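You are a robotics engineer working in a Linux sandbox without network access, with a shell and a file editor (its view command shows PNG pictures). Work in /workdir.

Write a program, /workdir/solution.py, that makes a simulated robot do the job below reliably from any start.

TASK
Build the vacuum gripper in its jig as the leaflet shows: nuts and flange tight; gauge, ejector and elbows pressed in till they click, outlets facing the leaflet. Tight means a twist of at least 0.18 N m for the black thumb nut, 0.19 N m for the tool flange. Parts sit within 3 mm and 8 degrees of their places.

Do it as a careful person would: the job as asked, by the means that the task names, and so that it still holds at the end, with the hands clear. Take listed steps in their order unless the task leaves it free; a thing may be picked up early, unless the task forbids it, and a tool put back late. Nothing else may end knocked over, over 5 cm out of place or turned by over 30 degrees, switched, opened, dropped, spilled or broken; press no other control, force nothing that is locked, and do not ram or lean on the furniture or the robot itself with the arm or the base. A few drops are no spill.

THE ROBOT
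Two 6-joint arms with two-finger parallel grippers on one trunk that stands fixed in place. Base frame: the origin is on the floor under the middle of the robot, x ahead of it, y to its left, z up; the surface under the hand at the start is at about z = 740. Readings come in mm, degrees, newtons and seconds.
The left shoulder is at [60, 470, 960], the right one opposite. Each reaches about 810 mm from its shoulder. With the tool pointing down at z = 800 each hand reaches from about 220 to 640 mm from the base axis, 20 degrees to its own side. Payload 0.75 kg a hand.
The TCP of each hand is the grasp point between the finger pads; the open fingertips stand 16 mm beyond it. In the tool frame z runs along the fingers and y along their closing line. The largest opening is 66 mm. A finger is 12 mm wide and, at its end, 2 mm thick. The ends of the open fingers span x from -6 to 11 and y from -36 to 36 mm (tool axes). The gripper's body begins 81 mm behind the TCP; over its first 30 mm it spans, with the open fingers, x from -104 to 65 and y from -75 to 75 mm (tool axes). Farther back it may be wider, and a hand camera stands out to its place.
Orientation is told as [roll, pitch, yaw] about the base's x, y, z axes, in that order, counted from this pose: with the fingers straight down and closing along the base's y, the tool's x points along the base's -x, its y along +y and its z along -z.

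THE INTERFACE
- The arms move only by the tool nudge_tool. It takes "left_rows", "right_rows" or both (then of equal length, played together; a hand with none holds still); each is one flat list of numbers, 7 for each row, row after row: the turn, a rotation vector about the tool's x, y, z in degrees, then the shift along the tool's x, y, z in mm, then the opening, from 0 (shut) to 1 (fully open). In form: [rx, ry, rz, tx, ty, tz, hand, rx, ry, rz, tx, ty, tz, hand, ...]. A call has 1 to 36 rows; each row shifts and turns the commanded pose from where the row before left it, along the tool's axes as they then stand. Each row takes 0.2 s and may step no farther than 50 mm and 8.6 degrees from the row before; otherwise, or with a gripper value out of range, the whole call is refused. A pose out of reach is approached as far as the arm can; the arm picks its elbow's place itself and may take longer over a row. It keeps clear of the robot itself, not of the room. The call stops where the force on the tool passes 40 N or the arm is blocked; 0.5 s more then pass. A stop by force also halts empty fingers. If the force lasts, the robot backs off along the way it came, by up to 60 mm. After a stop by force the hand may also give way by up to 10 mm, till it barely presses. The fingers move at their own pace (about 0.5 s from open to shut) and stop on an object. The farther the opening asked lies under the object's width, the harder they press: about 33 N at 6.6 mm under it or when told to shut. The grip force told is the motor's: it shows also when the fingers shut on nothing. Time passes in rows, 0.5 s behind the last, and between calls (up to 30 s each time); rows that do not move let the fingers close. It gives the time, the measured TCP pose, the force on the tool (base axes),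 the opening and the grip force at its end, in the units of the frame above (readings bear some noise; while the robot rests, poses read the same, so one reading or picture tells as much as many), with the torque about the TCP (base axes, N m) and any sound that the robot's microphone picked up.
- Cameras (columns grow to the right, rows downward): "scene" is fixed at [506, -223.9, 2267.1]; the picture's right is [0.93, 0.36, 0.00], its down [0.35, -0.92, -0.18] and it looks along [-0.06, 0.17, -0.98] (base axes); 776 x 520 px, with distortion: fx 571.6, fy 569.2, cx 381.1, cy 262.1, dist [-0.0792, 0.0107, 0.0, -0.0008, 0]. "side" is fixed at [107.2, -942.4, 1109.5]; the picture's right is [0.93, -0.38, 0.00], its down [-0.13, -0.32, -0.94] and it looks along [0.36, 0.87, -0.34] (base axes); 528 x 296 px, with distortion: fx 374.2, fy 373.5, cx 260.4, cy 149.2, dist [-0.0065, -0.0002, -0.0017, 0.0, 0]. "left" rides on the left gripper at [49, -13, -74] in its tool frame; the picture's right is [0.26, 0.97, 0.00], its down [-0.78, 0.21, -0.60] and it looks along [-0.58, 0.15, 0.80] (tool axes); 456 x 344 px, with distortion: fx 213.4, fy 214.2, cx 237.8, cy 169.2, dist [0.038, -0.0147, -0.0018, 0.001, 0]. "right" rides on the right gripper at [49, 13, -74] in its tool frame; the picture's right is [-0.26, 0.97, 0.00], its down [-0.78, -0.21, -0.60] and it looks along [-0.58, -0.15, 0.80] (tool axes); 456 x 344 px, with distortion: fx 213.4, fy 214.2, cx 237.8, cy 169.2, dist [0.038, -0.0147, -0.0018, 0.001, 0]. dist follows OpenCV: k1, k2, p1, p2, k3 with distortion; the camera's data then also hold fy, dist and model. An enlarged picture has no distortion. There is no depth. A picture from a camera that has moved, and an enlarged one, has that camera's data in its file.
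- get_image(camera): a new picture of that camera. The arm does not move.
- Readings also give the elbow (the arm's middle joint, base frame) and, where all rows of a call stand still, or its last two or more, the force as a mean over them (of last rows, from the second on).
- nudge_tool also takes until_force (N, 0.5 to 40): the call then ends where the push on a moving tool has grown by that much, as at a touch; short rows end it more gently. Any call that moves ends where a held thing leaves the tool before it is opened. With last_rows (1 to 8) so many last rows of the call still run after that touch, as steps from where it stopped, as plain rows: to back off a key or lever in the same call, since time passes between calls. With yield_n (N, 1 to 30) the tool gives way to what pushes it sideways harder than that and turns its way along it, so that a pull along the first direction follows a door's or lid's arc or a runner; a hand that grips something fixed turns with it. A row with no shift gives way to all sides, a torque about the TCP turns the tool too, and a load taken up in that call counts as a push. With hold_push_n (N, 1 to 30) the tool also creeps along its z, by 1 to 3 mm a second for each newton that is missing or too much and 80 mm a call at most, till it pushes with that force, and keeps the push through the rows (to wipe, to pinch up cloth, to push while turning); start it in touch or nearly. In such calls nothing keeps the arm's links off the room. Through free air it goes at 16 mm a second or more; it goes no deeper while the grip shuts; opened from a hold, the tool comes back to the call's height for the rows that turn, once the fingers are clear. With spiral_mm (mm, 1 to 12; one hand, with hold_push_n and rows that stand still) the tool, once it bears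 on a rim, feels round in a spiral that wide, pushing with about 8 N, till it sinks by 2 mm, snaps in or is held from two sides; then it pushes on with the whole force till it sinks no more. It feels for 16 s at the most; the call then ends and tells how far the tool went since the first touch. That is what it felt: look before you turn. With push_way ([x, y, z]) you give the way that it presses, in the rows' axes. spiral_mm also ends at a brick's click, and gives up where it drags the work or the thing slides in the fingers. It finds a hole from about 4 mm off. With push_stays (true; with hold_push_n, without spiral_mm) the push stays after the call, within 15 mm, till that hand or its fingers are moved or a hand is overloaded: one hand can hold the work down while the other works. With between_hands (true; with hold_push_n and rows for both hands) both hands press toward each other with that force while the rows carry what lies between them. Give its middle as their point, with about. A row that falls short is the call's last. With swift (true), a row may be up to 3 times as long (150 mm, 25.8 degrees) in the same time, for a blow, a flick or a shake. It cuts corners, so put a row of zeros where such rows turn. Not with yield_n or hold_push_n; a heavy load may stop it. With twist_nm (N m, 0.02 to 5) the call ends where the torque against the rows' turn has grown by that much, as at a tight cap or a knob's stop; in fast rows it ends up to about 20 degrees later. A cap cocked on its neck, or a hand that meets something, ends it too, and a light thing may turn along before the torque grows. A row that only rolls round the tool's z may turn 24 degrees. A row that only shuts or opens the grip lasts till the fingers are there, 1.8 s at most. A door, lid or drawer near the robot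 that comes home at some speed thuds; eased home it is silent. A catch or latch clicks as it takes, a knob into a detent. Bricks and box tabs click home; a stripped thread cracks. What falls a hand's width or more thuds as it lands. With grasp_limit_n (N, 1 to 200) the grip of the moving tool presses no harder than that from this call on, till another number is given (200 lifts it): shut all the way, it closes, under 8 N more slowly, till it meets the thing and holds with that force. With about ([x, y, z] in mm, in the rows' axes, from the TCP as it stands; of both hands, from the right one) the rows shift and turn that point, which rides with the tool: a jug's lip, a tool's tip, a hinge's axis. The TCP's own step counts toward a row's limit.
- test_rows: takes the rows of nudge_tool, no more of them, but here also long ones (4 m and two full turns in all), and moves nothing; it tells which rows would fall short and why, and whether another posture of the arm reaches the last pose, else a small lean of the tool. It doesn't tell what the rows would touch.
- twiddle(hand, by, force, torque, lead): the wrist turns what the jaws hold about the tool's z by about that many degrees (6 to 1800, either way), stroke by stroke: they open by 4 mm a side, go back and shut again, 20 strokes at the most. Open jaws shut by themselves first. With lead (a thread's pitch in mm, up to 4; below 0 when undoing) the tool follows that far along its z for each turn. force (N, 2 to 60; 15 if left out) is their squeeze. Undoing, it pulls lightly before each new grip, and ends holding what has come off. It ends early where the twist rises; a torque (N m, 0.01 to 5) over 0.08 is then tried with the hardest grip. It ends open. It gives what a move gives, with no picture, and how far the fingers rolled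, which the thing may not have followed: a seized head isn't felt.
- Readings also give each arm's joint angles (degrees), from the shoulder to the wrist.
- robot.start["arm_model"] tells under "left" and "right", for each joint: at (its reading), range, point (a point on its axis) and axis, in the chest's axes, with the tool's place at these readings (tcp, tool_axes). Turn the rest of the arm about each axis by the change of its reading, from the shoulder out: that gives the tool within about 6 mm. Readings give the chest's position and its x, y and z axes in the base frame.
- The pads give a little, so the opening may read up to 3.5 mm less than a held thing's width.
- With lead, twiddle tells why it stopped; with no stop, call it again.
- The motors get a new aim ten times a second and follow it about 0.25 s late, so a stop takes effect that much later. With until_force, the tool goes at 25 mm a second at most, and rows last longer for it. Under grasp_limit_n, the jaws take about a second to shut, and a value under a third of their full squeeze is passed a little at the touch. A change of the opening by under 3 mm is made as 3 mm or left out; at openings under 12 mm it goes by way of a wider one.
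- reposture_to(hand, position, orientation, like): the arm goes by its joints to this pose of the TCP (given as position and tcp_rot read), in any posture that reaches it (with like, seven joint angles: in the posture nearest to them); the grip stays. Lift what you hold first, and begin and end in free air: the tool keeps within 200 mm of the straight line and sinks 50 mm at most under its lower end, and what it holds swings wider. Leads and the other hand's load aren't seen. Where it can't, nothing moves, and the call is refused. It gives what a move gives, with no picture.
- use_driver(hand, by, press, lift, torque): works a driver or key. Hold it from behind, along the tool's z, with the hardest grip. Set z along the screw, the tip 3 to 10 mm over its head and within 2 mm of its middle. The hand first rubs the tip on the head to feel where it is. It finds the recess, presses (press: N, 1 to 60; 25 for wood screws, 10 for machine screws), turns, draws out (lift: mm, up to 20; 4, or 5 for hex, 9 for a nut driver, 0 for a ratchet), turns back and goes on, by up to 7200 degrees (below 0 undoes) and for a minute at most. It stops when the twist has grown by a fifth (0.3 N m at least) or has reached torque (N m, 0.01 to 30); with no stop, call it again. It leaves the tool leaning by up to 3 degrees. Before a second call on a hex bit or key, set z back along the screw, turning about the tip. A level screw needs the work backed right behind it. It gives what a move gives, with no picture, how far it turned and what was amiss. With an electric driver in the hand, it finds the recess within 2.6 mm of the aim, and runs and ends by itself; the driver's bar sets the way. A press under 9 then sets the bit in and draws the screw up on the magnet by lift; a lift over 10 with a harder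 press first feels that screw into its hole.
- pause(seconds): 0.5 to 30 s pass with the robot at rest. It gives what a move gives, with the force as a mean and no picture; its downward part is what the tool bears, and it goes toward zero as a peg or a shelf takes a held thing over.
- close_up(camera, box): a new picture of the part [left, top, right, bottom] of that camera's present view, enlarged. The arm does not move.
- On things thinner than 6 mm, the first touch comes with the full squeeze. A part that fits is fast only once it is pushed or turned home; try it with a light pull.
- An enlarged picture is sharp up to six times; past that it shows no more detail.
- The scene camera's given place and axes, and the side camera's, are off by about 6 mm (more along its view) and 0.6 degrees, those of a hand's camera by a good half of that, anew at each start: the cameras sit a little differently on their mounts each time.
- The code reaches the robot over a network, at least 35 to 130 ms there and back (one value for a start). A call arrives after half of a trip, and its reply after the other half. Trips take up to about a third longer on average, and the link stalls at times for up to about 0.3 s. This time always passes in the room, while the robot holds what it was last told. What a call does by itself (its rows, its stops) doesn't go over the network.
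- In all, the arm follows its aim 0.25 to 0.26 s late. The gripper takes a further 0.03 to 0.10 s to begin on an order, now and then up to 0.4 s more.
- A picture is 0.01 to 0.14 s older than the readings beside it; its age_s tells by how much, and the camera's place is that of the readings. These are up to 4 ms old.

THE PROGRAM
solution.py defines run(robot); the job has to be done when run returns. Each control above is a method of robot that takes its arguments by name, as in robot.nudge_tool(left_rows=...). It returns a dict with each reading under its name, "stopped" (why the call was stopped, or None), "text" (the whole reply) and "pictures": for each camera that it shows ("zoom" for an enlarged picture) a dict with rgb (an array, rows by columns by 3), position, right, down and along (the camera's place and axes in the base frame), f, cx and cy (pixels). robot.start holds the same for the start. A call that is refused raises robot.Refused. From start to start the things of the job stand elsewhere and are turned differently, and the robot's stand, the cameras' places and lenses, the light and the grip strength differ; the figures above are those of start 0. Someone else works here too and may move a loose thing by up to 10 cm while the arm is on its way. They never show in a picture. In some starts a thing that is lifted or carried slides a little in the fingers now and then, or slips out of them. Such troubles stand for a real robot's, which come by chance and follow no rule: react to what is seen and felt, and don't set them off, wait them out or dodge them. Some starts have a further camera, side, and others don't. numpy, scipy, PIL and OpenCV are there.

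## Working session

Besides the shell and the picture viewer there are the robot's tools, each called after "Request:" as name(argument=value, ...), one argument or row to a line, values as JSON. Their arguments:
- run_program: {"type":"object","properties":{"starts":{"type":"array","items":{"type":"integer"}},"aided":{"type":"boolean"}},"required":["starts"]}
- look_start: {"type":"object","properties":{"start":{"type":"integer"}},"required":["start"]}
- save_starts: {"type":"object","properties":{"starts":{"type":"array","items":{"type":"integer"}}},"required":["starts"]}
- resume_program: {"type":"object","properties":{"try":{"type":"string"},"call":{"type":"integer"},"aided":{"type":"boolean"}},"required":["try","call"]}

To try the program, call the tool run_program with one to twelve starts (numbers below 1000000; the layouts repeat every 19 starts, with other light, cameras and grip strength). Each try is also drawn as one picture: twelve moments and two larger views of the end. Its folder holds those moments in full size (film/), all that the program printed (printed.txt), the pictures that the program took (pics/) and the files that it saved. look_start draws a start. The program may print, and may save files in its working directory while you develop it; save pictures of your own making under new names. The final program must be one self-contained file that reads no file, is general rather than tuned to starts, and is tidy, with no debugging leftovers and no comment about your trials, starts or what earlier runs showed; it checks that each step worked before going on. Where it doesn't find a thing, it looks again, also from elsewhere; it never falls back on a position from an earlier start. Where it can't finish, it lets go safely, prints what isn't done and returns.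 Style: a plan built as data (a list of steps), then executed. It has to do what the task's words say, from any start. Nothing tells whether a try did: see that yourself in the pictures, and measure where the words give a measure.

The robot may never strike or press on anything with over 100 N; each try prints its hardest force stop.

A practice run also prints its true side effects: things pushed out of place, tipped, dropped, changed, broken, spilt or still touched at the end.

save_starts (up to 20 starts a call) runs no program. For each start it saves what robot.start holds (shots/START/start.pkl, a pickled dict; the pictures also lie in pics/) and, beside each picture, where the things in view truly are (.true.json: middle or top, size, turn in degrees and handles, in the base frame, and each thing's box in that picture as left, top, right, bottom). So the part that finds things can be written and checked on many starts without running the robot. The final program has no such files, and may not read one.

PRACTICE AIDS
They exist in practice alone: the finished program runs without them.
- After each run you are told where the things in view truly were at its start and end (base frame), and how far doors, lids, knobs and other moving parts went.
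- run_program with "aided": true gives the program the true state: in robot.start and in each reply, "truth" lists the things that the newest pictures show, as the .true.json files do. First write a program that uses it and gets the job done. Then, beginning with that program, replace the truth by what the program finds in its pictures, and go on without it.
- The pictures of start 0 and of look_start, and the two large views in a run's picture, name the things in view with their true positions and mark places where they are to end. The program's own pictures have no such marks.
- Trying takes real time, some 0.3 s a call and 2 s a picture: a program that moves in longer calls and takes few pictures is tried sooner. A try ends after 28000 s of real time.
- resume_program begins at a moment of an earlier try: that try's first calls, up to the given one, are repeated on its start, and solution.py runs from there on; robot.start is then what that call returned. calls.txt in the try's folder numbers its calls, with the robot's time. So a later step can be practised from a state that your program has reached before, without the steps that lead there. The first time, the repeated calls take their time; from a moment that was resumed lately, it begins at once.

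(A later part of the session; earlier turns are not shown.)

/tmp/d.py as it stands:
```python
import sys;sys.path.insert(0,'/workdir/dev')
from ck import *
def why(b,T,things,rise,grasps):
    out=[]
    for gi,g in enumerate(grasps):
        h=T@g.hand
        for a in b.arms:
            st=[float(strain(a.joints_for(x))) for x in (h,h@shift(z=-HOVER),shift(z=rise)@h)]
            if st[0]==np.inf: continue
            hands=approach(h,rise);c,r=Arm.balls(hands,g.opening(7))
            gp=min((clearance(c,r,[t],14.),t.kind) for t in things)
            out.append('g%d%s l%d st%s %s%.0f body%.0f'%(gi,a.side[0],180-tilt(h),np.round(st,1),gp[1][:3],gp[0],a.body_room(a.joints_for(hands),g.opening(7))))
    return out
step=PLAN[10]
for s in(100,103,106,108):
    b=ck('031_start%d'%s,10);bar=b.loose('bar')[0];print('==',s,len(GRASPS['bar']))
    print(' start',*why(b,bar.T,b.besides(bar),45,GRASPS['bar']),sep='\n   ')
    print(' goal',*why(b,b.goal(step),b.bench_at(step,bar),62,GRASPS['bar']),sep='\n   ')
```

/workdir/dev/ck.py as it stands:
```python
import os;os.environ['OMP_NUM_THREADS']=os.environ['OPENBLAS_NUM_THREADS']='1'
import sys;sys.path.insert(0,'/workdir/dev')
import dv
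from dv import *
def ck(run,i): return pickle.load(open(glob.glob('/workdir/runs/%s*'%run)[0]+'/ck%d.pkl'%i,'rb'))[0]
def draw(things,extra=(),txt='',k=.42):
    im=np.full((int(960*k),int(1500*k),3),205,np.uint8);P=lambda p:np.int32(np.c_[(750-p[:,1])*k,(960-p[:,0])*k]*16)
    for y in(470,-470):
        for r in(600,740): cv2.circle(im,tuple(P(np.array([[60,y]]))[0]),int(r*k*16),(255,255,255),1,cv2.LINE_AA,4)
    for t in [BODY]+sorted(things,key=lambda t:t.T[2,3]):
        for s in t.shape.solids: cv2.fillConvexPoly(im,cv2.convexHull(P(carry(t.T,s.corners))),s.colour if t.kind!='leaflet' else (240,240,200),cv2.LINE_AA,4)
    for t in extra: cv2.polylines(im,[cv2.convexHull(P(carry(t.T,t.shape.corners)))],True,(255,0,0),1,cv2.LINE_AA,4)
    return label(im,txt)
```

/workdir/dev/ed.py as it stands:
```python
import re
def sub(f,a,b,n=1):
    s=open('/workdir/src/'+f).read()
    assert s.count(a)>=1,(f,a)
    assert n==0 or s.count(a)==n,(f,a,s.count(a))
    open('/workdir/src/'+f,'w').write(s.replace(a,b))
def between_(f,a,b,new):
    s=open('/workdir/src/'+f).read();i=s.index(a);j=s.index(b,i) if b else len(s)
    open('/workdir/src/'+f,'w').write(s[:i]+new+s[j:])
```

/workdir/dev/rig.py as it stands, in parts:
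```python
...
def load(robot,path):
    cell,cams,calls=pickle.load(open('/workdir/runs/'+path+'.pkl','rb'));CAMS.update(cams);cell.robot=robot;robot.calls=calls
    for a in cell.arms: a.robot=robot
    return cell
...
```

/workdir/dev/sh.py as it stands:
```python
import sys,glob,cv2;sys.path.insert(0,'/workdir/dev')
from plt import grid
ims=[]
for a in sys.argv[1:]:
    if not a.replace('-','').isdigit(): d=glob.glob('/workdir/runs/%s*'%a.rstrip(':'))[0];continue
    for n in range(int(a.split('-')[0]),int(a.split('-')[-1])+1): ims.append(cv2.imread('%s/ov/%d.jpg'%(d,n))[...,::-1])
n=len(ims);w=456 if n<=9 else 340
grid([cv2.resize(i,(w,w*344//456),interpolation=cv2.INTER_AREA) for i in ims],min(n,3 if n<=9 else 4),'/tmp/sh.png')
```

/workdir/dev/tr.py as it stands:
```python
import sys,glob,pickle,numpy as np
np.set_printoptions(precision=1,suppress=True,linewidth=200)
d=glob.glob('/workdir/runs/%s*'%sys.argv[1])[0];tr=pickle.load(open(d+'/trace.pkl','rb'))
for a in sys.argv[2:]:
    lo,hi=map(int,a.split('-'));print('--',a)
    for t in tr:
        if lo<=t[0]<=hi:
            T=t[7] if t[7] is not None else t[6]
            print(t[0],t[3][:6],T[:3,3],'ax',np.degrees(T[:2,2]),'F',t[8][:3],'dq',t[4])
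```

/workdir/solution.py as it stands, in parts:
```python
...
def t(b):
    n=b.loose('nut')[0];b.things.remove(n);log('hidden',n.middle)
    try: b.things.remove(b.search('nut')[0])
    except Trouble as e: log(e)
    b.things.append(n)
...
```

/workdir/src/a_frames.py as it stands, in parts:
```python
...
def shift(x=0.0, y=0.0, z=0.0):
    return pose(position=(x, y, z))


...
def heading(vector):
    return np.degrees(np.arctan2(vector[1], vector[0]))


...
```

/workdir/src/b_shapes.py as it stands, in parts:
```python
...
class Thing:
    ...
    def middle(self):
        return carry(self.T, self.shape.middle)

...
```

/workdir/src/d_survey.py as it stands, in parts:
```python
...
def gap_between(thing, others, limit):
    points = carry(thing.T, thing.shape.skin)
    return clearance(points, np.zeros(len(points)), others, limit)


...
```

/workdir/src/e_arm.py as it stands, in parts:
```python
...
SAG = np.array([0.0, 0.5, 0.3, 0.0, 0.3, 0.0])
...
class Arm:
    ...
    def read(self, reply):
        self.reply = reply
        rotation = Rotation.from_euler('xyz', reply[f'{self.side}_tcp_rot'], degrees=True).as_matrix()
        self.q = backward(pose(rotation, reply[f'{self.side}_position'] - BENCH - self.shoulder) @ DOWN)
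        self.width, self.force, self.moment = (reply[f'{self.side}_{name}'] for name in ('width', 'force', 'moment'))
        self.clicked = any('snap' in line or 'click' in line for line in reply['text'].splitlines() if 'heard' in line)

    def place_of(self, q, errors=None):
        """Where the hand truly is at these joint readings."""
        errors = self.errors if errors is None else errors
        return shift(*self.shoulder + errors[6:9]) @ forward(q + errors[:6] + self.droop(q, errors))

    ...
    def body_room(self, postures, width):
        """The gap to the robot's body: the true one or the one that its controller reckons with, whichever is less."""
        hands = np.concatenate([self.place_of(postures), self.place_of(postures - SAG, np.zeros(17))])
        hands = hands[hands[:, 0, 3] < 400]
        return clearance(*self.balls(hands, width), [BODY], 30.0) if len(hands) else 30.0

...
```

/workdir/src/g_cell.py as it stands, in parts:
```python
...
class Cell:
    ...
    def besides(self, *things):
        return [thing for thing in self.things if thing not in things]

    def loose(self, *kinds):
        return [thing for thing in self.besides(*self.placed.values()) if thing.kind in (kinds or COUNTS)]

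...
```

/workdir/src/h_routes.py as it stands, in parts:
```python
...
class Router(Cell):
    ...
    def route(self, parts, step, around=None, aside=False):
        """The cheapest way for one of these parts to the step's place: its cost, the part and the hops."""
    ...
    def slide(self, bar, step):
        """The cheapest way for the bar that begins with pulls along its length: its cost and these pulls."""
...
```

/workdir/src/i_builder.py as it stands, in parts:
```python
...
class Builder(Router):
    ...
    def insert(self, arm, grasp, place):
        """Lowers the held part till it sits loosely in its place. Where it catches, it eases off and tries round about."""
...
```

```bash
cd /workdir; python3 - <<'E'
import sys;sys.path.insert(0,'/workdir/dev')
from ed import *
sub('e_arm.py',"hands = np.concatenate([self.place_of(postures), self.place_of(postures - SAG, np.zeros(17))])","hands = np.concatenate([shift(*-self.errors[6:9]) @ self.place_of(postures), self.place_of(postures - SAG, np.zeros(17))])")
E
cat > /tmp/d2.py <<'E'
exec(open('/tmp/d.py').read().split('step=PLAN')[0])
step=PLAN[10]
for s in(106,108):
    b=ck('031_start%d'%s,10);bar=b.loose('bar')[0];print('==',s)
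    b.things=[t for t in b.things if not(t.middle[0]>570 and t.middle[1]<-250)]
    print(' start',*[o for o in why(b,bar.T,b.besides(bar),20,END_GRASPS)],sep='\n   ')
    for k in (range(-5,-9,-1) if s==106 else range(3,8)):
        for sg in(1,-1):
            e=bar.at(bar.T@shift(y=sg*50*k))
            if abs(e.T[1,3])>abs(bar.T[1,3])+100 and e.T[1,3]*bar.T[1,3]>0:
                c,_,h=b.route([e],step,b.besides(bar));print(e.T[:2,3].round(),'gap %.0f'%gap_between(e,b.besides(bar),20),'%.1f'%c,[(x.arm.side[0],GRASPS['bar'].index(x.grasp),x.end[:2,3].round(),round(heading(x.end[:,0]))) for x in h],[o[:8] for o in why(b,e.T,b.besides(bar),45,GRASPS['bar']) if 'inf' not in o])
    print(b.slide(bar,step)[0])
E
time python3 /tmp/d2.py
```

```text
== 106
 start
[ 661. -386.] gap 20 inf [] []
[ 664. -436.] gap 20 inf [] []
[ 666. -486.] gap 20 inf [] []
[ 669. -536.] gap 20 inf [] []
inf
== 108
 start
[648. 251.] gap 20 inf [] []
[650. 301.] gap 20 2.2 [('l', 12, array([532.,   6.]), 0)] ['g2l l11 ', 'g4l l21 ', 'g6l l32 ', 'g8l l11 ', 'g10l l21', 'g12l l32']
[651. 351.] gap 20 2.0 [('l', 12, array([532.,   6.]), 0)] ['g0l l0 s', 'g2l l11 ', 'g4l l21 ', 'g6l l32 ', 'g7l l0 s', 'g8l l11 ', 'g10l l21', 'g12l l32']
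[653. 401.] gap 20 2.3 [('l', 12, array([532.,   6.]), 0)] ['g0l l0 s', 'g1l l12 ', 'g2l l11 ', 'g4l l21 ', 'g6l l32 ', 'g7l l0 s', 'g8l l11 ', 'g9l l12 ', 'g10l l21', 'g12l l32']
[655. 451.] gap 20 4.4 [('l', 0, array([390., 180.]), 0), ('l', 12, array([532.,   6.]), 0)] ['g0l l0 s', 'g1l l12 ', 'g2l l11 ', 'g3l l22 ', 'g4l l21 ', 'g7l l0 s', 'g8l l11 ', 'g9l l12 ', 'g10l l21', 'g11l l22']
inf
real	0m14.637s
user	0m14.499s
sys	0m0.136s
```

```bash
cd /workdir; for s in 95 97 108 103; do echo == $s; grep -n -B9 -A3 '!!!' runs/031_start$s/out.txt | grep -v -E 'STEP' | cut -c1-200 | head -$([ $s = 97 ] && echo 32 || echo 13); done
```

```text
== 95
199-    #96 locate work 0.97 n106 [-0.5  0.5  0.2  0.2 -0.1  0.1]
200-    [995 nudge_tool] stopped in row 31 (right hand): the torque grew by the amount asked; the commanded pose is now the measured one
201-    screw right 0 325.0 total 2170 324:0.11 325:0.11 325:0.10 325:0.12 325:0.15 325:0.12 221s:-0.26 0.33 0.41
202-    #97 locate work 0.96 n104 [-0.6  0.3 -0.3  0.4 -0.5 -0.1]
203-    #98 examine nut 0.83 n249 [-1.  -0.5  2.3 -0.1 -0.1 -0. ]
205-  hop c1002 nut left g5 lean 33/33 from [ 335. -158.    0.] to [425. 174.  97.] yaw 45
206-    #99 measure nut 0.79 n267 [0.1 1.7 1.2 0.1 0.  0. ]
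207-    lower c1017 n4 reach_for left -1.8 [ 0.2 -0.5  1.8 -0.1 -0.5 -0. ] F[-4.9 12.9  3.5] M[0.08 0.03 0.08] w42.2
208:!!! place the nut at +135 mm: the fingers did not get round the nut ['place', 'transfer', 'reach_for'] call 1020
209-  survey c1038 jig(425,39) hol(402,-307) lea(764,-21) gau(267,-410) eje(491,-195/90) elb(272,-5/89) elb(325,-522/89) nut(334,-157) fla(327,84)
210-  hop c1038 nut left g5 lean 33/33 from [ 335. -158.    0.] to [425. 174.  97.] yaw 45
211-    #100 measure nut 0.80 n268 [-0.2  1.7  1.2  0.1  0.   0. ]
--
== 97
244-  hop c1261 gauge right g7 lean 45/45 from [ 616. -253.    0.] to [422. 135.  77.] yaw 29
245-    #117 measure gauge 0.72 n302 [-1.4  1.8  1.1 -0.1 -0.2  0. ]
246-    #118 measure gauge 0.72 n302 [-0.1 -0.2  0.1 -0.  -0.   0. ]
247-    lower c1273 n3 reach_for left -0.4 [-0.1 -0.6  0.4  0.1 -0.1 -0.2] F[-11.   -2.2   3.4] M[0.03 0.01 0.  ] w53.6
248-    #119 inspect gauge 0.68 n289 [-0.3  0.  -0.   0.2  0.5  0. ]
249-    #120 inspect gauge 0.68 n290 [-0.3  0.1 -0.   0.2  0.5  0.9]
250-    held [-1.   0.6  0.8  0.6 -0.2 -0. ] w38.1
251-    [1277 nudge_tool] stopped in row 5 (right hand): the held thing left the tool; the commanded pose is now the measured one
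252:!!! place the gauge at +90 mm: the hand met something ['bring', 'travel', 'move'] call 1277
253-  survey c1293 jig(421,44) hol(446,-301) lea(778,10) gau(618,-248) eje(576,-412/90) elb(520,-133/89) elb(467,-532/90)
254-  hop c1293 gauge right g8 lean 45/45 from [ 619. -248.    0.] to [422. 135.  77.] yaw -150
255-    #121 measure gauge 0.84 n231 [-1.4  1.  -0.   0.  -0.2 -0. ]
--
269-    held [-0.   0.1  0.   0.2  0.4 -0. ] w38.0
270-    [1362 nudge_tool] heard: snap
271-    press c1363 n9 True Fz [5, 8, 10, 10, 14, 16, 19, 19, 0]
272-    #129 locate work 0.88 n102 [-1.   0.   1.  -0.3  0.1  0.1]
273-    #130 examine gauge 0.93 n240 [ 0.2  0.3 -0.2  0.3  0.  -0. ]
275-  hop c1368 ejector right g47 lean 34/56 from [ 599. -416.   10.] to [ 421. -132.   77.] yaw -140
276-    #131 measure ejector 0.85 n245 [ 0.2  0.8 -0.1 -2.  -1.1 -0.5]
277-    lower c1379 n0 reach_for left -1.5 [ 5.1  3.6  1.5  0.3 -1.2  0.3] F[-4.5 -0.5  3.9] M[-0.07  0.06 -0.01] w66.0
278:!!! place the ejector at -90 mm: the ejector is not held as planned ['place', 'transfer', 'inspect'] call 1384
279-    lower c1408 n20 set_down left 5.2 [-1.2 -1.1 -5.2 -0.   0.2  0.1] F[-1.8 -1.8  5.6] M[ 0.1  -0.02 -0.02] w35.1
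280-  survey c1425 jig(421,44) hol(446,-301) lea(778,10) eje(264,60/90) elb(520,-133/89) elb(467,-532/90)
281-  hop c1425 ejector right g47 lean 34/56 from [244.  70.  10.] to [ 421. -132.   77.] yaw -140
--
408-    #193 measure elbow 0.93 n138 [ 0.3 -0.4 -0.7  0.2  0.1 -0.1]
409-    lower c1892 n3 reach_for left -0.7 [ 2.5  1.2  0.7  0.3 -0.7 -0. ] F[-5.6 -4.7  1.1] M[ 0.06 -0.02 -0.06] w32.2
410-    #194 inspect elbow 0.90 n124 [ 0.3  0.1  1.3  0.1 -0.   0.1]
411-    held [-0.9  0.2 -0.5  0.2 -0.   0. ] w16.2
412-    [1914 nudge_tool] heard: snap
413-    press c1915 n18 True Fz [0, 1, 2, 3, 2, 4, 7, 10, 12, 14, 19, 18, 18, 21, 20, 22, 24, 1]
== 108
2-  survey c19 jig(532,6) hol(556,-341) bar(642,101) lea(789,9) plu(391,462) plu(410,40) fla(701,-397) plu(429,201) gau(430,-186) plu(634,383) eje(697,-333/89) spr(523,438) elb(439,-458/89) spr(698,35
3-  cal left 11 [ 1.5 -0.9  0.6 -5.3 -0.4 -1.  12.6 10.6 -1.7  3.6 -0.7 -1.6 -0.4  0.3  0.   0.3 -0.3] res 2.4
4-  cal right 10 [-0.2 -0.5  0.3 -0.  -1.4  2.3  6.4  8.8 -0.8  3.5  1.2  4.3  0.2  0.6 -0.   0.2 -0.1] res 2.3
5-hidden [ 494.49 -536.      7.05]
6-  search nut [ 494.95 -532.53    7.05] 2.4964668441096088e-05
8-  hop c80 elbow right g45 lean 8/22 from [475. -78.   9.] to [ 382. -341.    9.] yaw 0
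9-    #0 measure elbow 0.79 n188 [-1.7  0.7  0.2 -0.5  3.  -0.3]
10-    lower c91 n5 reach_for left -1.0 [-0.2  0.5  1.  -0.1 -0.   0.2] F[2.8 2.1 0.5] M[-0.04  0.05 -0.07] w29.1
11:!!! make room: the elbow is not held as planned ['move_aside', 'transfer', 'inspect'] call 93
12-  survey c113 jig(532,6) hol(556,-341) bar(642,101) lea(790,10) plu(391,462) plu(410,40) fla(701,-397) plu(429,201) gau(430,-186) plu(634,383) eje(697,-333/89) spr(523,438) elb(439,-458/89) spr(698
14-  hop c113 plunger right g36 lean 22/22 from [411.  40.   0.] to [532. -39.   8.] yaw 0
--
133-    lower c630 n6 set_down left 5.0 [-2.3 -0.8 -5.  -0.5  0.1 -0.4] F[-4.1 -6.6  8.3] M[-0.19 -0.03 -0.06] w26.9
== 103
143-    lower c588 n4 reach_for left -1.7 [ 0.3 -0.3  1.7 -0.2  0.  -0.1] F[-3.9  8.8  2.7] M[-0.1   0.04  0.06] w41.8
144-    #65 inspect nut 0.90 n233 [-0.   0.5 -0.1  0.1 -0.  -0.1]
145-    held [-0.6  0.2  0.8 -0.2  0.  -0.1] w26.6
146-    #66 inspect nut 0.92 n231 [-0.1 -0.1  0.1 -0.1  0.2 -0. ]
147-    held [-0.8  0.2  0.9 -0.1  0.3 -0.1] w26.2
148-    lower c608 n8 set_down left 4.6 [ 0.1 -0.2 -4.6  0.3 -0.  -0.2] F[-7.7  1.6  9.1] M[0.07 0.21 0.11] w26.2
149-  hop c611 gauge right g16 lean 0/0 from [ 339. -312.   20.] to [ 346. -146.   20.] yaw -75
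150-    #67 measure gauge 0.00 n0 [ 0.  0.  0. -0.  0. -0.]
151-    #68 measure gauge 0.00 n0 [ 0.  0.  0. -0.  0. -0.]
152:!!! place the bar at +0 mm: the gauge is not where it was ['transfer', 'reach_for', 'measure'] call 616
153-  survey c628 jig(399,94) hol(431,-286) bar(244,71) lea(740,87) eje(614,-313/90) fla(490,201) elb(489,-446/90) nut(517,314) elb(583,-446/90) nut(576,-187) nut(555,-51) gau(249,-310/90) nut(328,3)
154-  hop c628 gauge right g13 lean 15/0 from [ 272. -316.   20.] to [ 346. -146.   20.] yaw 78
155-    #69 measure gauge 0.59 n225 [-3.6 -2.   1.1 -2.3 -2.  -0. ]
```

```bash
cd /workdir; python3 dev/sh.py 031_start103: 67 69 70 031_start108: 0 031_start97: 131 132 133 031_start95: 99 100; python3 dev/tr.py 031_start95 1007-1020 | cut -c1-150;  python3 dev/tr.py 031_start97 1370-1384 | cut -c1-150; sed -n 2p runs/031_start103/out.txt | cut -c1-500; sed -n 281,300p runs/031_start97/out.txt | cut -c1-170
```

```text
-- 1007-1020
1007 move [ 330.9 -147.4   32.5] ax [ 22.8 -21. ] F [-4.1 12.   2.5] dq [  1.9   8.  -11.2  -1.8   2.    3.1]
1008 settle [ 329.8 -150.6   36.9] ax [ 22.2 -21.3] F [-1.5  0.9 -3.4] dq [-0.  -1.7 -0.1 -1.2  0.1  1. ]
1009 settle [ 329.4 -148.8   34.3] ax [ 21.9 -21.4] F [  5.4 -14.1  -5.3] dq [-0.  -0.6  1.5 -0.  -0.8  0.3]
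1010 settle [ 330.4 -148.6   38.4] ax [ 22.4 -21.5] F [  6.2 -14.4  -4.9] dq [-0.5 -0.4  0.3  0.9  0.2 -1.2]
1011 settle [ 328.  -148.2   38.5] ax [ 22.5 -21.3] F [ 3.5 -7.2 -3.7] dq [-0.2  0.   0.   0.3  0.1 -0.3]
1012 settle [ 327.1 -148.4   38.5] ax [ 22.5 -21.2] F [-0.4  0.  -3.5] dq [-0.   0.   0.  -0.  -0.4 -0.1]
1013 move [ 330.  -154.9   34.2] ax [ 22.6 -22.2] F [-5.4 12.7  3.3] dq [ 0.7  3.4 -2.8 -0.3 -0.3  0.8]
1014 lower [ 331.1 -154.    32.8] ax [ 22.6 -21.9] F [-4.2  7.8  2.8] dq [ 0.1  0.2 -0.1 -0.1  0.5  0.3]
1015 lower [ 331.  -152.    28.3] ax [ 22.6 -21.5] F [-5.5 13.5  2.9] dq [ 0.   0.2 -0.  -0.   0.2  0.1]
1016 lower [ 331.3 -151.5   25.7] ax [ 22.6 -21.4] F [-3.5  9.2  3.3] dq [-0.   0.4 -0.3 -0.  -0.  -0. ]
1017 lower [ 330.9 -151.8   21.6] ax [ 22.2 -21.4] F [-4.9 12.9  3.5] dq [-0.   0.3 -0.1 -0.  -0.5 -0.5]
1018 settle [ 332.7 -155.    26.8] ax [ 22.5 -21.9] F [ 0.7  0.1 -1.2] dq [-0.4 -1.4 -0.1  0.3 -0.  -0.1]
1019 settle [ 332.3 -150.7   21. ] ax [ 22.5 -21.2] F [  5.  -13.5  -5. ] dq [-0.1 -0.1  1.   0.3  0.  -0.3]
1020 settle [ 330.6 -149.8   20.5] ax [ 22.5 -20.9] F [-0.9  3.3 -2.7] dq [-0.1 -0.2 -0.   0.  -0.1 -0.2]
-- 1370-1384
1370 move [ 413.4 -530.5  278.8] ax [-0.2 -0.3] F [-4.9  1.1 -0.8] dq [79.7  0.7 -1.   0.3  0.5  1.2]
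1371 move [ 541.4 -386.6   70. ] ax [ 25.8 -18.8] F [3.4 0.9 3.2] dq [ 30.8  31.    6.9 -51.4 -45.4  97.2]
1373 move [ 559.8 -401.7   38.4] ax [ 26.3 -21. ] F [-7.7 -1.4  8.5] dq [-2.2  7.2 -4.5 -6.8 -1.1  6. ]
1374 settle [ 563.9 -400.2   37.9] ax [ 26.6 -20.9] F [-7.5 -2.8  7.3] dq [ 0.   0.5 -0.5 -0.  -0.1  0.1]
1375 settle [ 564.6 -399.6   37.4] ax [ 26.8 -20.7] F [-5.5  0.1  7.8] dq [ 0.   0.1  0.   0.5  0.2 -0.7]
1376 settle [ 563.9 -400.5   37.6] ax [ 26.3 -21. ] F [-6.2 -1.3  7.9] dq [ 0.   0.1  0.   0.6  0.3 -0.7]
1377 settle [ 564.5 -400.2   37.2] ax [ 26.5 -21. ] F [0.2 1.  9.7] dq [ 0.  -0.   0.5 -0.4 -0.3  0.4]
1378 settle [ 564.3 -398.8   35.8] ax [ 26.6 -20.6] F [-1.4  0.5  8.1] dq [ 0.  -0.   0.3  0.  -0.1 -0.4]
1379 move [ 561.3 -407.    20.2] ax [ 25.3 -21.3] F [-4.5 -0.5  3.9] dq [-0.5  1.5 -1.1 -1.3 -0.4  1.6]
1380 settle [ 563.1 -405.5   19.5] ax [ 25.9 -21.2] F [-6.3 -2.5  4.5] dq [ 0.5  0.1 -0.4 -0.6 -0.6  0.7]
1381 settle [ 566.3 -402.2   21.1] ax [ 26.5 -20.8] F [-5.2 -2.6  2.3] dq [ 0.1 -0.  -0.3 -0.1 -0.   0.1]
1382 settle [ 565.5 -402.9   21.1] ax [ 26.3 -21. ] F [-7.5 -2.5  2.5] dq [-0.  -0.  -0.  -0.1  0.4 -0.4]
1383 grip [ 566.  -403.2   21.3] ax [ 26.3 -21.1] F [-5.1 -3.   2.7] dq [0. 0. 0. 0. 0. 0.]
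1384 move [ 599.8 -414.    50.6] ax [-45.8  34.4] F [ 6.1  1.6 -5.9] dq [-0.  -6.7  0.7  5.8  2.9 -7.1]
  survey c15 jig(399,94) hol(431,-286) bar(244,71) lea(735,87) plu(602,428) plu(260,576) plu(420,378) plu(501,114) eje(458,-48/88) fla(490,201) elb(273,-170/90) spr(494,444) nut(576,-187) spr(563,146) spr(309,390) spr(576,202) nut(555,-51) nut(252,-420) elb(393,-119/90) gau(316,-312/90) nut(301,-86)
  hop c1425 ejector right g47 lean 34/56 from [244.  70.  10.] to [ 421. -132.   77.] yaw -140
    #132 measure ejector 0.71 n259 [-2.2  2.6  0.1  0.5 -0.6 -0.6]
    #133 measure ejector 0.76 n248 [ 0.3 -0.4  0.2  1.8  0.5  0.1]
    lower c1438 n3 reach_for left 0.3 [ 0.  -0.9 -0.3  0.2  0.2 -0.1] F[-2.9 -6.3  3.7] M[-0.02 -0.02 -0.09] w66.0
    #134 inspect ejector 0.82 n257 [-0.1 -0.1  0.5 -1.5 -0.4 -0.3]
    held [ 0.1  0.5  0.6 -1.1 -0.4 -0.4] w56.8
    #135 inspect ejector 0.87 n257 [ 0.  -0.1  0.3  0.2  0.4 -0.2]
    held [ 0.2  0.5  0.9 -1.5 -0.6 -0.6] w56.8
    #136 locate work 0.78 n50 [-0.3  0.9 -0.8  0.2  0.1  0.4]
    lower c1468 n14 insert left 1.2 [ 0.1 -0.2 -1.2  0.2  0.1 -0.2] F[-11.8  -7.3   8.8] M[-0.02  0.17  0.03] w56.8
    #137 locate work 0.72 n65 [-0.   1.3 -1.4  0.2 -0.4  0.3]
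    #138 examine ejector 0.89 n220 [-0.3 -0.1 -1.7  1.5  1.9  0.1]
  hop c1473 ejector right g19 lean 0/0 from [ 421. -132.   77.] to [422. -45.  77.] yaw 0
    #139 measure ejector 0.84 n186 [ 0.4  0.8 -1.3  0.1 -0.   1.2]
    lower c1484 n2 reach_for left -0.1 [ 0.1 -0.6  0.1 -0.2 -0.   0.1] F[1.4 1.9 2.4] M[-0.06  0.08 -0.08] w34.1
    #140 inspect ejector 0.67 n205 [-0.4 -0.1 -1.2  0.5 -0.3  0.4]
    #141 inspect ejector 0.68 n210 [-0.4 -0.1 -1.3  0.7 -0.2  0.5]
    held [-0.1 -0.3  0.  -0.2  0.6  0.4] w18.9
    #142 inspect ejector 0.72 n203 [ 0.  -0.1  0.1 -0.3 -0.1  0.1]
    held [-0.  -0.5  0.1 -0.4  0.5  0.5] w18.9
```

View /tmp/sh.png

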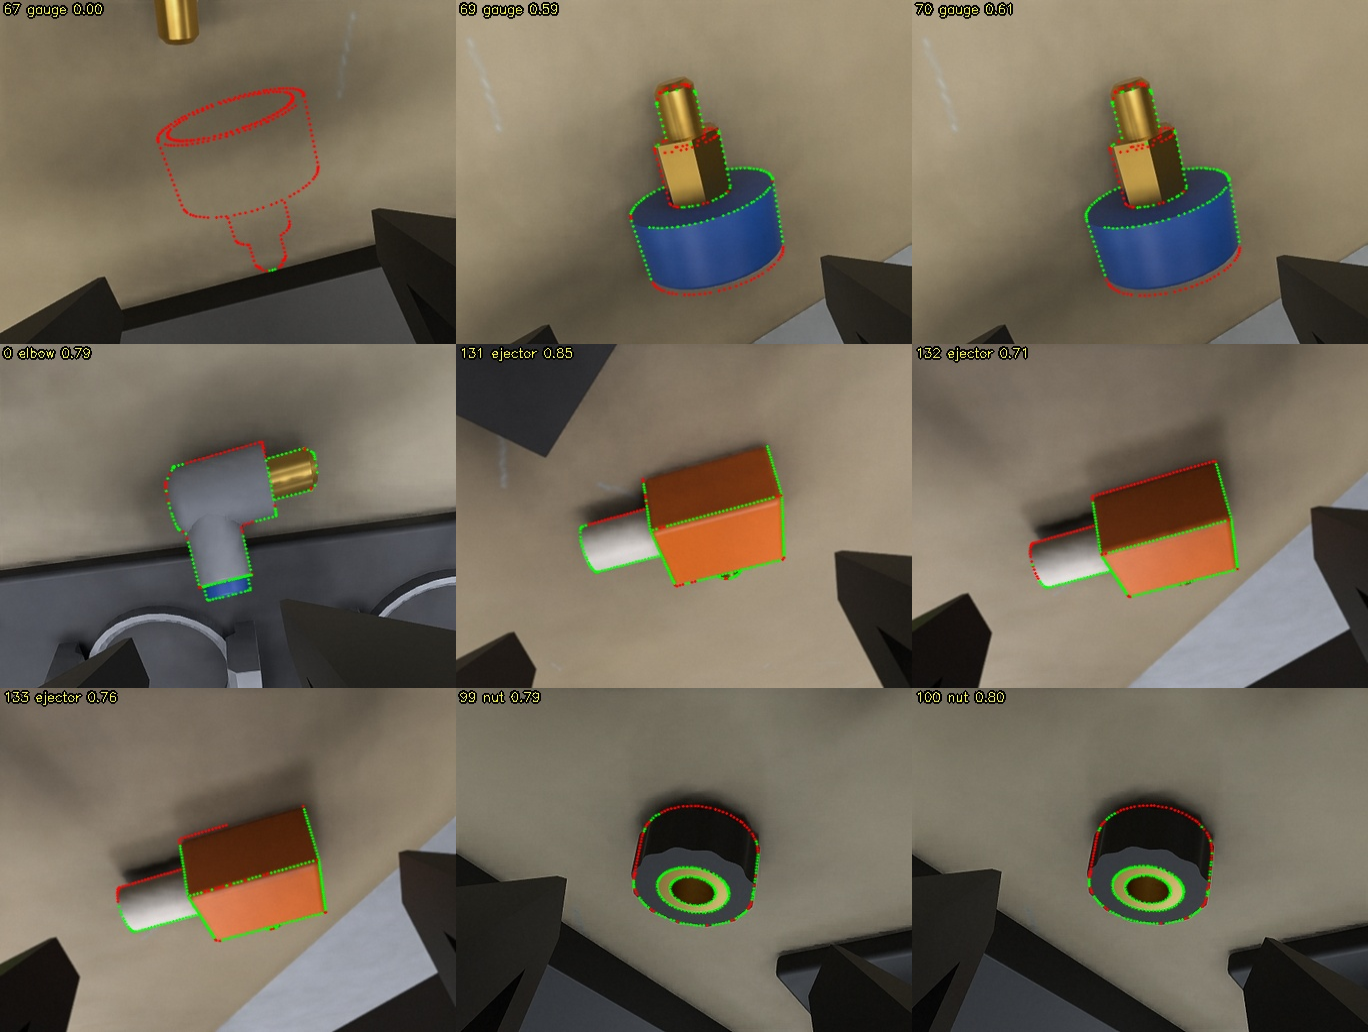

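```bash
cd /workdir; python3 - <<'E'
import pickle,numpy as np
np.set_printoptions(precision=1,suppress=True,linewidth=200)
for t in pickle.load(open('runs/031_start108/trace.pkl','rb')):
    if 83<=t[0]<=97: print(t[0],t[3],t[6][:3,3],t[8][:3],t[9])
E
grep -h 'hop.*elbow' runs/031_start*/out.txt | cut -c1-110 | head -40; for s in 95 97 104 111; do echo == $s; grep -E 'lower.*insert|STEP' runs/031_start$s/out.txt | awk '/STEP/{printf "\n%s %s: ",$2,$5} /lower/{printf "%s ",$6}' | grep -v ': $' | tr '\n' '|'; echo; grep -h -E 'screw|press c' runs/031_start$s/out.txt | sed -E 's/( [0-9]+:-?[0-9.]+)+/ ../' | cut -c1-130; done
```

```text
83 move [ 488.9 -104.8   44.8] [-9.1 -5.8  2.6] 29.1
84 settle [ 491.3 -104.    45.7] [-7.6 -4.3  1.8] 29.1
85 settle [ 491.8 -104.3   45.7] [-6.7 -3.4  0. ] 29.1
86 move [ 494.4 -103.8   39.9] [-8.1 -7.3  2. ] 29.1
87 lower [ 495.1 -104.3   37.9] [-7.8 -7.1  1.7] 29.1
88 lower [ 495.9 -103.7   37.7] [-2.3 -2.8  3.3] 29.1
89 lower [ 495.7 -103.6   36.1] [2.  1.  1.9] 29.1
90 lower [ 494.  -104.4   32.3] [-1.5 -2.5  2.2] 29.1
91 lower [ 493.4 -104.7   30.4] [2.8 2.1 0.5] 29.1
92 grip [ 493.5 -104.5   30. ] [1.9 1.2 1.7] 0.0
93 move [ 491.8 -105.8   67.9] [ 0.5  2.  -3.4] 0.0
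94 free_hands [ 493.  -104.9   69.2] [ 4.1  3.9 -0.5] 0.0
95 grip [ 492.6 -104.6   69.1] [1.9 1.1 0.2] 12.0
96 move [ 172.3 -811.5  279.3] [-1.4  6.3 -1.7] 12.0
97 move [  73.4 -827.9  281.1] [-0.2  2.3  0.3] 12.0
  hop c431 elbow right g31 lean 0/0 from [ 509. -361.    9.] to [ 606. -296.    9.] yaw 0
  hop c110 elbow right g31 lean 19/0 from [ 379. -133.   10.] to [ 574. -431.    9.] yaw 0
  hop c543 elbow right g31 lean 0/0 from [ 253. -174.    9.] to [ 478. -431.    9.] yaw 0
  hop c1562 elbow right g30 lean 0/0 from [ 333. -327.    9.] to [338.  17.   9.] yaw -59
  hop c1590 elbow left g28 lean 34/56 from [338.  17.   9.] to [471. 223.  77.] yaw 0
  hop c1777 elbow right g28 lean 34/56 from [ 603. -394.    9.] to [ 473. -131.   77.] yaw -179
  hop c1831 elbow right g10 lean 0/0 from [ 473. -131.   77.] to [ 473. -131.   77.] yaw 0
  hop c79 elbow right g49 lean 6/12 from [ 541. -207.    9.] to [ 590. -424.    9.] yaw 180
  hop c121 elbow right g48 lean 24/0 from [ 425. -118.   15.] to [379. -47.   9.] yaw -120
  hop c577 elbow right g32 lean 20/20 from [ 590. -424.    9.] to [370. 107.   9.] yaw -59
  hop c80 elbow right g45 lean 8/22 from [475. -78.   9.] to [ 382. -341.    9.] yaw 0
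  hop c1397 elbow right g64 lean 22/22 from [ 257. -342.    9.] to [ 302. -154.    9.] yaw 180
  hop c1423 elbow left g28 lean 34/56 from [ 302. -154.    9.] to [428. 225.  77.] yaw 0
  hop c1543 elbow right g123 lean 22/22 from [ 670. -211.    9.] to [ 606. -251.    9.] yaw 0
  hop c1575 elbow right g28 lean 34/56 from [ 606. -251.    9.] to [ 429. -129.   77.] yaw -139
  hop c1614 elbow right g10 lean 0/0 from [ 429. -129.   77.] to [ 429. -129.   77.] yaw 0
  hop c1435 elbow left g28 lean 34/56 from [279. -26.   9.] to [424. 216.  77.] yaw 0
  hop c1532 elbow right g28 lean 34/56 from [ 317. -504.    9.] to [ 426. -138.   77.] yaw -139
  hop c1610 elbow right g10 lean 0/0 from [ 426. -138.   77.] to [ 426. -138.   77.] yaw 0
  hop c77 elbow right g32 lean 8/20 from [ 391. -176.    4.] to [ 501. -123.    9.] yaw 29
  hop c1545 elbow right g32 lean 20/20 from [ 503. -122.    9.] to [ 260. -111.    9.] yaw 150
  hop c1575 elbow left g28 lean 34/56 from [ 260. -111.    9.] to [422. 222.  77.] yaw 0
  hop c1710 elbow right g30 lean 0/0 from [ 488. -527.    9.] to [ 277. -168.    9.] yaw 29
  hop c1743 elbow right g28 lean 34/56 from [ 277. -168.    9.] to [ 421. -132.   77.] yaw -140
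  hop c1786 elbow right g10 lean 0/0 from [ 421. -132.   77.] to [ 421. -132.   77.] yaw 0
== 95
|2 plunger: 6.0 3.2 |3 plunger: 4.0 |4 plunger: 3.6 |5 plunger: 4.2 |6 spring: -0.7 |7 spring: 36.1 -0.2 |8 spring: -0.3 |9 spring: 34.6 36.7 -2.0 |10 bar: 21.4 21.5 21.6 21.4 3.4 |11 nut: 3.9 |13 nut: 4.2 |15 nut: 4.1 |17 nut: 3.0 |19 flange: 4.1 |21 gauge: 2.7 |23 ejector: 1.2 |25 elbow: 12.6 13.2 4.2 |27 elbow: 12.7 12.5 3.5 4.3 |
    screw left 12 185.0 total 2176 .. 148s:-0.28 0.41
    screw left 0 325.0 total 2167 .. 220s:-0.27 0.32 0.39 0.45
    screw right 0 325.0 total 2170 .. 221s:-0.26 0.33 0.41
    screw left 0 325.0 total 2182 .. 235s:-0.21 0.39 0.53
    screw left 0 325.0 total 1784 .. 484s:-0.31 0.34 0.45
    press c1312 n10 True Fz [4, 8, 10, 11, 10, 12, 13, 17, 19, -4]
    press c1430 n14 True Fz [5, 6, 8, 9, 11, 12, 16, 17, 17, 21, 22, 24, 24, 0]
    press c1527 n10 True Fz [8, 11, 12, 11, 14, 16, 17, 20, 22, -1]
    press c1675 n14 True Fz [7, 7, 10, 12, 12, 15, 15, 19, 20, 21, 23, 23, 25, 0]
== 97
|2 plunger: 3.5 |3 plunger: 3.5 |4 plunger: 4.5 |5 plunger: 3.2 |6 spring: 0.2 |7 spring: 51.0 52.3 55.6 0.3 |8 spring: 35.9 -0.4 |9 spring: 0.3 |10 bar: 3.4 |11 nut: 3.2 |13 nut: 3.2 |15 nut: 3.8 |17 nut: 3.5 |19 flange: 3.3 |21 gauge: 1.8 |23 ejector: 1.2 0.1 |25 elbow: 12.6 13.1 14.1 12.5 3.3 |27 elbow: 3.0 13.4 14.6 15.7 14.9 15.7 4.9 |
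    screw left 12 175.0 total 2168 .. 77s:-0.23 0.24 0.29 0.39 0.42
    screw left 0 325.0 total 3092 .. 471s:0.04 0.08 0.09 0.09 0.08 0.06 0.09 0.12 0.08 189:0.09 324:0.16 325:0.12 483s:-0.32 0.40 
    screw right 0 325.0 total 2173 .. 227s:-0.29 0.21 0.34 0.34 0.41
    screw left 0 325.0 total 2175 .. 226s:-0.27 0.31 0.41
    screw left 0 325.0 total 1803 .. 504s:-0.40 0.39 0.41
    press c1363 n9 True Fz [5, 8, 10, 10, 14, 16, 19, 19, 0]
    press c1540 n15 True Fz [2, 6, 5, 6, 10, 14, 12, 16, 19, 19, 20, 20, 24, 23, 0]
    press c1705 n13 True Fz [5, 9, 10, 12, 14, 16, 19, 21, 21, 23, 24, 26, 0]
    press c1915 n18 True Fz [0, 1, 2, 3, 2, 4, 7, 10, 12, 14, 19, 18, 18, 21, 20, 22, 24, 1]
== 104
|2 plunger: 2.4 |3 plunger: 4.8 |4 plunger: 3.4 |5 plunger: 7.5 4.9 |6 spring: 0.4 |7 spring: 0.2 |8 spring: 0.4 |9 spring: 54.3 54.8 57.2 54.2 0.3 |10 bar: 2.8 |11 nut: 3.2 |13 nut: 3.2 |15 nut: 4.1 |17 nut: 4.2 |19 flange: 1.5 |21 gauge: 3.6 |23 ejector: 1.5 1.9 |25 elbow: 12.6 13.0 14.1 13.9 13.4 14.3 14.0 13.8 3.6 |27 elbow: 13.0 4.4 4.1 |
    screw left 22 125.0 total 2184 .. 61s:-0.25 0.18 0.31 0.27 0.35 0.34 0.24 0.16 0.20 11s:-0.19 0.57
    screw left 0 325.0 total 2171 .. 224s:-0.29 0.35 0.40
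    screw right 0 325.0 total 2183 .. 234s:-0.24 0.33 0.35 0.47
    screw left 0 325.0 total 2176 .. 228s:-0.30 0.46
    screw left 12 170.0 total 1421 .. 63s:-0.31 0.20 0.29 0.35 0.42
    press c1432 n11 True Fz [1, 7, 9, 9, 12, 15, 13, 15, 17, 21, -3]
    press c1557 n11 True Fz [5, 8, 8, 8, 12, 14, 17, 19, 24, 24, 0]
    press c1772 n11 True Fz [4, 6, 11, 12, 10, 12, 16, 18, 20, 22, -2]
    press c1885 n12 True Fz [3, 5, 7, 10, 12, 13, 16, 17, 20, 21, 20, -2]
== 111
|2 plunger: 2.9 |3 plunger: 3.6 |4 plunger: 4.4 |5 plunger: 3.6 |6 spring: 52.0 -0.7 |7 spring: -2.1 |8 spring: 0.2 |9 spring: -0.2 |10 bar: 4.4 |11 nut: 2.4 |13 nut: 2.5 |15 nut: 4.1 |17 nut: 3.4 |19 flange: 2.9 |21 gauge: 12.6 11.6 12.9 2.4 |23 ejector: -0.2 1.5 |25 elbow: 12.0 13.2 14.2 3.8 |27 elbow: 2.9 4.0 |
    screw left 12 175.0 total 2189 .. 93s:-0.28 0.43
    screw left 0 325.0 total 2172 .. 225s:-0.33 0.42
    screw right 0 325.0 total 2167 .. 222s:-0.24 0.32 0.34 0.43
    screw left 0 325.0 total 2181 .. 234s:-0.31 0.38 0.44
    screw left 0 325.0 total 1783 .. 485s:-0.40 0.37 0.41
    press c1252 n11 True Fz [1, 8, 8, 10, 13, 12, 12, 14, 18, 19, 3]
    press c1392 n13 True Fz [3, 7, 10, 10, 13, 14, 15, 15, 18, 21, 22, 23, -2]
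    press c1538 n13 True Fz [4, 6, 8, 13, 12, 15, 16, 17, 21, 21, 22, 24, -1]
    press c1670 n10 True Fz [9, 7, 10, 12, 13, 16, 15, 18, 21, -1]
```

```bash
cd /workdir; f(){ sed -n "/STEP $2 /,/STEP $(($2+1)) /p" runs/031_start$1/out.txt | grep -v -E 'reach_for|set_down|STEP' | sed -E 's/ M\[.*//' | cut -c1-130; }; f 104 25 | tail -36; echo; f 97 27 | tail -30
```

```text
    held [-0.5  0.6 -0.3  1.5  0.3  0.9] w33.4
  hop c1590 elbow left g28 lean 34/56 from [338.  17.   9.] to [471. 223.  77.] yaw 0
    #144 measure elbow 0.77 n177 [ 1.6 -0.9 -0.6  3.2  1.2  0.8]
    #145 inspect elbow 0.90 n175 [ 0.1  0.4 -0.3  0.8 -0.7 -0. ]
    held [ 0.   1.6  0.6  1.1 -0.4 -0.2] w33.4
    #146 inspect elbow 0.94 n181 [-0.  -0.1 -0.  -0.2  0.  -0.3]
    held [ 0.   1.5  0.6  0.9 -0.4 -0.5] w33.4
    #147 locate work 0.85 n74 [ 1.2  0.   0.3 -0.1 -0.5 -0.3]
    lower c1624 n8 insert left 12.6 [ -0.9  -0.2 -12.6   0.4  -0.    0.1] F[0.4 3.2 8.1]
    #148 inspect elbow 0.87 n185 [ 0.  -0.1 -0.1 -0.3 -0.  -0.2]
    held [ 0.   1.3  0.5  0.6 -0.4 -0.7] w33.4
    #149 locate work 0.82 n72 [ 2.3 -0.  -0.2 -0.2 -0.4  0.1]
    lower c1643 n10 insert left 13.0 [ -0.4   0.1 -13.    0.2   0.2  -0.4] F[-8.7  3.1 13. ]
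    #150 inspect elbow 0.88 n186 [-0.   0.1 -0.   0.4  0.1  0. ]
    held [-0.   1.5  0.5  1.1 -0.3 -0.7] w33.4
    lower c1655 n6 insert left 14.1 [ -0.3   0.8 -14.1   0.1   0.2  -0. ] F[-5.7  0.9  6.3]
    #151 inspect elbow 0.88 n184 [-0.   0.   0.1  0.1 -0.   0.1]
    held [-0.   1.6  0.5  1.2 -0.3 -0.6] w33.4
    lower c1669 n7 insert left 13.9 [ -0.4   1.1 -13.9  -1.    0.2  -0.1] F[-9.7  2.4 10.6]
    #152 inspect elbow 0.87 n186 [ 0.   0.   0.   0.2 -0.1  0.1]
    held [ 0.1  1.6  0.6  1.3 -0.5 -0.5] w33.4
    lower c1684 n7 insert left 13.4 [ -2.8   0.2 -13.4   0.9   0.4   0.2] F[-2.3  3.9  7. ]
    #153 inspect elbow 0.89 n188 [ 0.   0.1  0.   0.5  0.1 -0.1]
    held [ 0.1  2.   0.6  1.8 -0.4 -0.7] w33.4
    lower c1698 n7 insert left 14.3 [ -1.3   0.8 -14.3   0.1   0.6  -0.4] F[-0.3  1.8  8.4]
    #154 inspect elbow 0.88 n185 [-0.  -0.  -0.1 -0.   0.1 -0. ]
    held [ 0.   1.9  0.6  1.8 -0.4 -0.7] w33.4
    lower c1713 n8 insert left 14.0 [ -2.2   0.5 -14.    0.8   0.2  -0.5] F[ 5.8 -1.   7.2]
    #155 inspect elbow 0.87 n186 [-0.  0. -0.  0.  0. -0.]
    held [ 0.   1.9  0.5  1.8 -0.3 -0.8] w33.4
    lower c1727 n8 insert left 13.8 [ -0.1   0.2 -13.8   0.4   0.1  -0.2] F[-5.2  1.6  9.5]
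    #156 inspect elbow 0.83 n189 [-0.  -0.   0.  -0.2  0.1  0. ]
    held [-0.   1.8  0.6  1.6 -0.2 -0.7] w33.4
    lower c1748 n15 insert left 3.6 [ 0.2  0.5 -3.6  0.1  0.1  0.2] F[-2.3 -0.5  7.2]
    #157 locate work 0.89 n66 [ 0.4  0.1  0.4 -0.2 -0.3 -0.2]
    #158 examine elbow 0.82 n185 [-0.3  1.2  0.3  0.6  0.2  0.5]

    lower c1781 n17 insert left 3.0 [-0.2 -0.3 -3.  -0.2 -0.3  0.2] F[ 1.8 -3.1 10.8]
    #178 locate work 0.71 n58 [-0.3  0.2 -0.8  0.4 -0.4 -0.2]
    #179 examine elbow 0.91 n180 [ 0.1  0.3  0.2 -0.9 -0.2 -0.7]
  hop c1786 elbow right g10 lean 0/0 from [ 421. -132.   77.] to [ 421. -132.   77.] yaw 0
    #180 measure elbow 0.76 n173 [ 0.1  1.  -0.2  0.2 -0.2 -1.1]
    #181 inspect elbow 0.76 n156 [-0.3  0.   0.6  0.4 -0.1 -0.4]
    held [-0.1 -0.4  2.1 -0.5  0.2 -0.5] w16.2
    #182 inspect elbow 0.69 n156 [-0.1 -0.  -0.1 -0.   0.3  0.2]
    #183 inspect elbow 0.70 n156 [-0.1 -0.  -0.1 -0.1  0.3  0.3]
    held [-0.3 -0.5  2.  -0.5  0.5 -0.3] w16.2
    #184 locate work 0.82 n61 [-1.2  0.8 -0.9  0.7 -0.4 -0. ]
    lower c1810 n6 insert left 13.4 [ -0.9   0.2 -13.4  -0.1   0.3  -0.4] F[ 3.3  1.7 12.9]
    #185 inspect elbow 0.78 n157 [ 0.2  0.   0.2  0.1 -0.4  0. ]
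    held [-0.  -0.4  2.2 -0.4  0.1 -0.2] w16.2
    #186 locate work 0.71 n55 [-1.4  0.7 -1.6  0.4 -0.1  0.1]
    lower c1823 n4 insert left 14.6 [ -1.6   0.1 -14.6   0.1  -0.    0. ] F[ 4.   2.1 10.1]
    #187 inspect elbow 0.79 n157 [-0.1  0.  -0.1 -0.2  0.2 -0. ]
    held [-0.1 -0.5  2.1 -0.5  0.3 -0.3] w16.2
    lower c1832 n5 insert left 15.7 [ -1.3  -0.3 -15.7  -0.    0.3   0. ] F[4.  3.  9.3]
    #188 inspect elbow 0.78 n158 [ 0.1 -0.   0.1 -0.  -0.2  0. ]
    held [ 0.  -0.5  2.2 -0.5  0.1 -0.3] w16.2
    lower c1844 n6 insert left 14.9 [ -1.   -0.4 -14.9  -0.2   0.6  -0. ] F[ 3.1  1.4 10.7]
    #189 inspect elbow 0.78 n156 [ 0.  -0.   0.   0.2  0.1  0.1]
    held [-0.  -0.4  2.2 -0.3  0.2 -0.2] w16.2
    lower c1859 n7 insert left 15.7 [ -1.6  -0.8 -15.7  -0.1   0.3  -0.1] F[ 4.8  4.  10.5]
    #190 inspect elbow 0.76 n156 [-0.   0.  -0.  -0.2  0.  -0.1]
    held [-0.  -0.5  2.2 -0.5  0.2 -0.3] w16.2
    lower c1876 n12 insert left 4.9 [-0.2 -0.3 -4.9 -0.2 -0.3 -0.2] F[ 3.6  4.1 10.4]
    #191 locate work 0.76 n85 [-0.9  0.4 -0.8  0.2 -0.   0.1]
    #192 examine elbow 0.84 n174 [-0.3 -0.7  0.4 -0.4  0.3  0.2]
```

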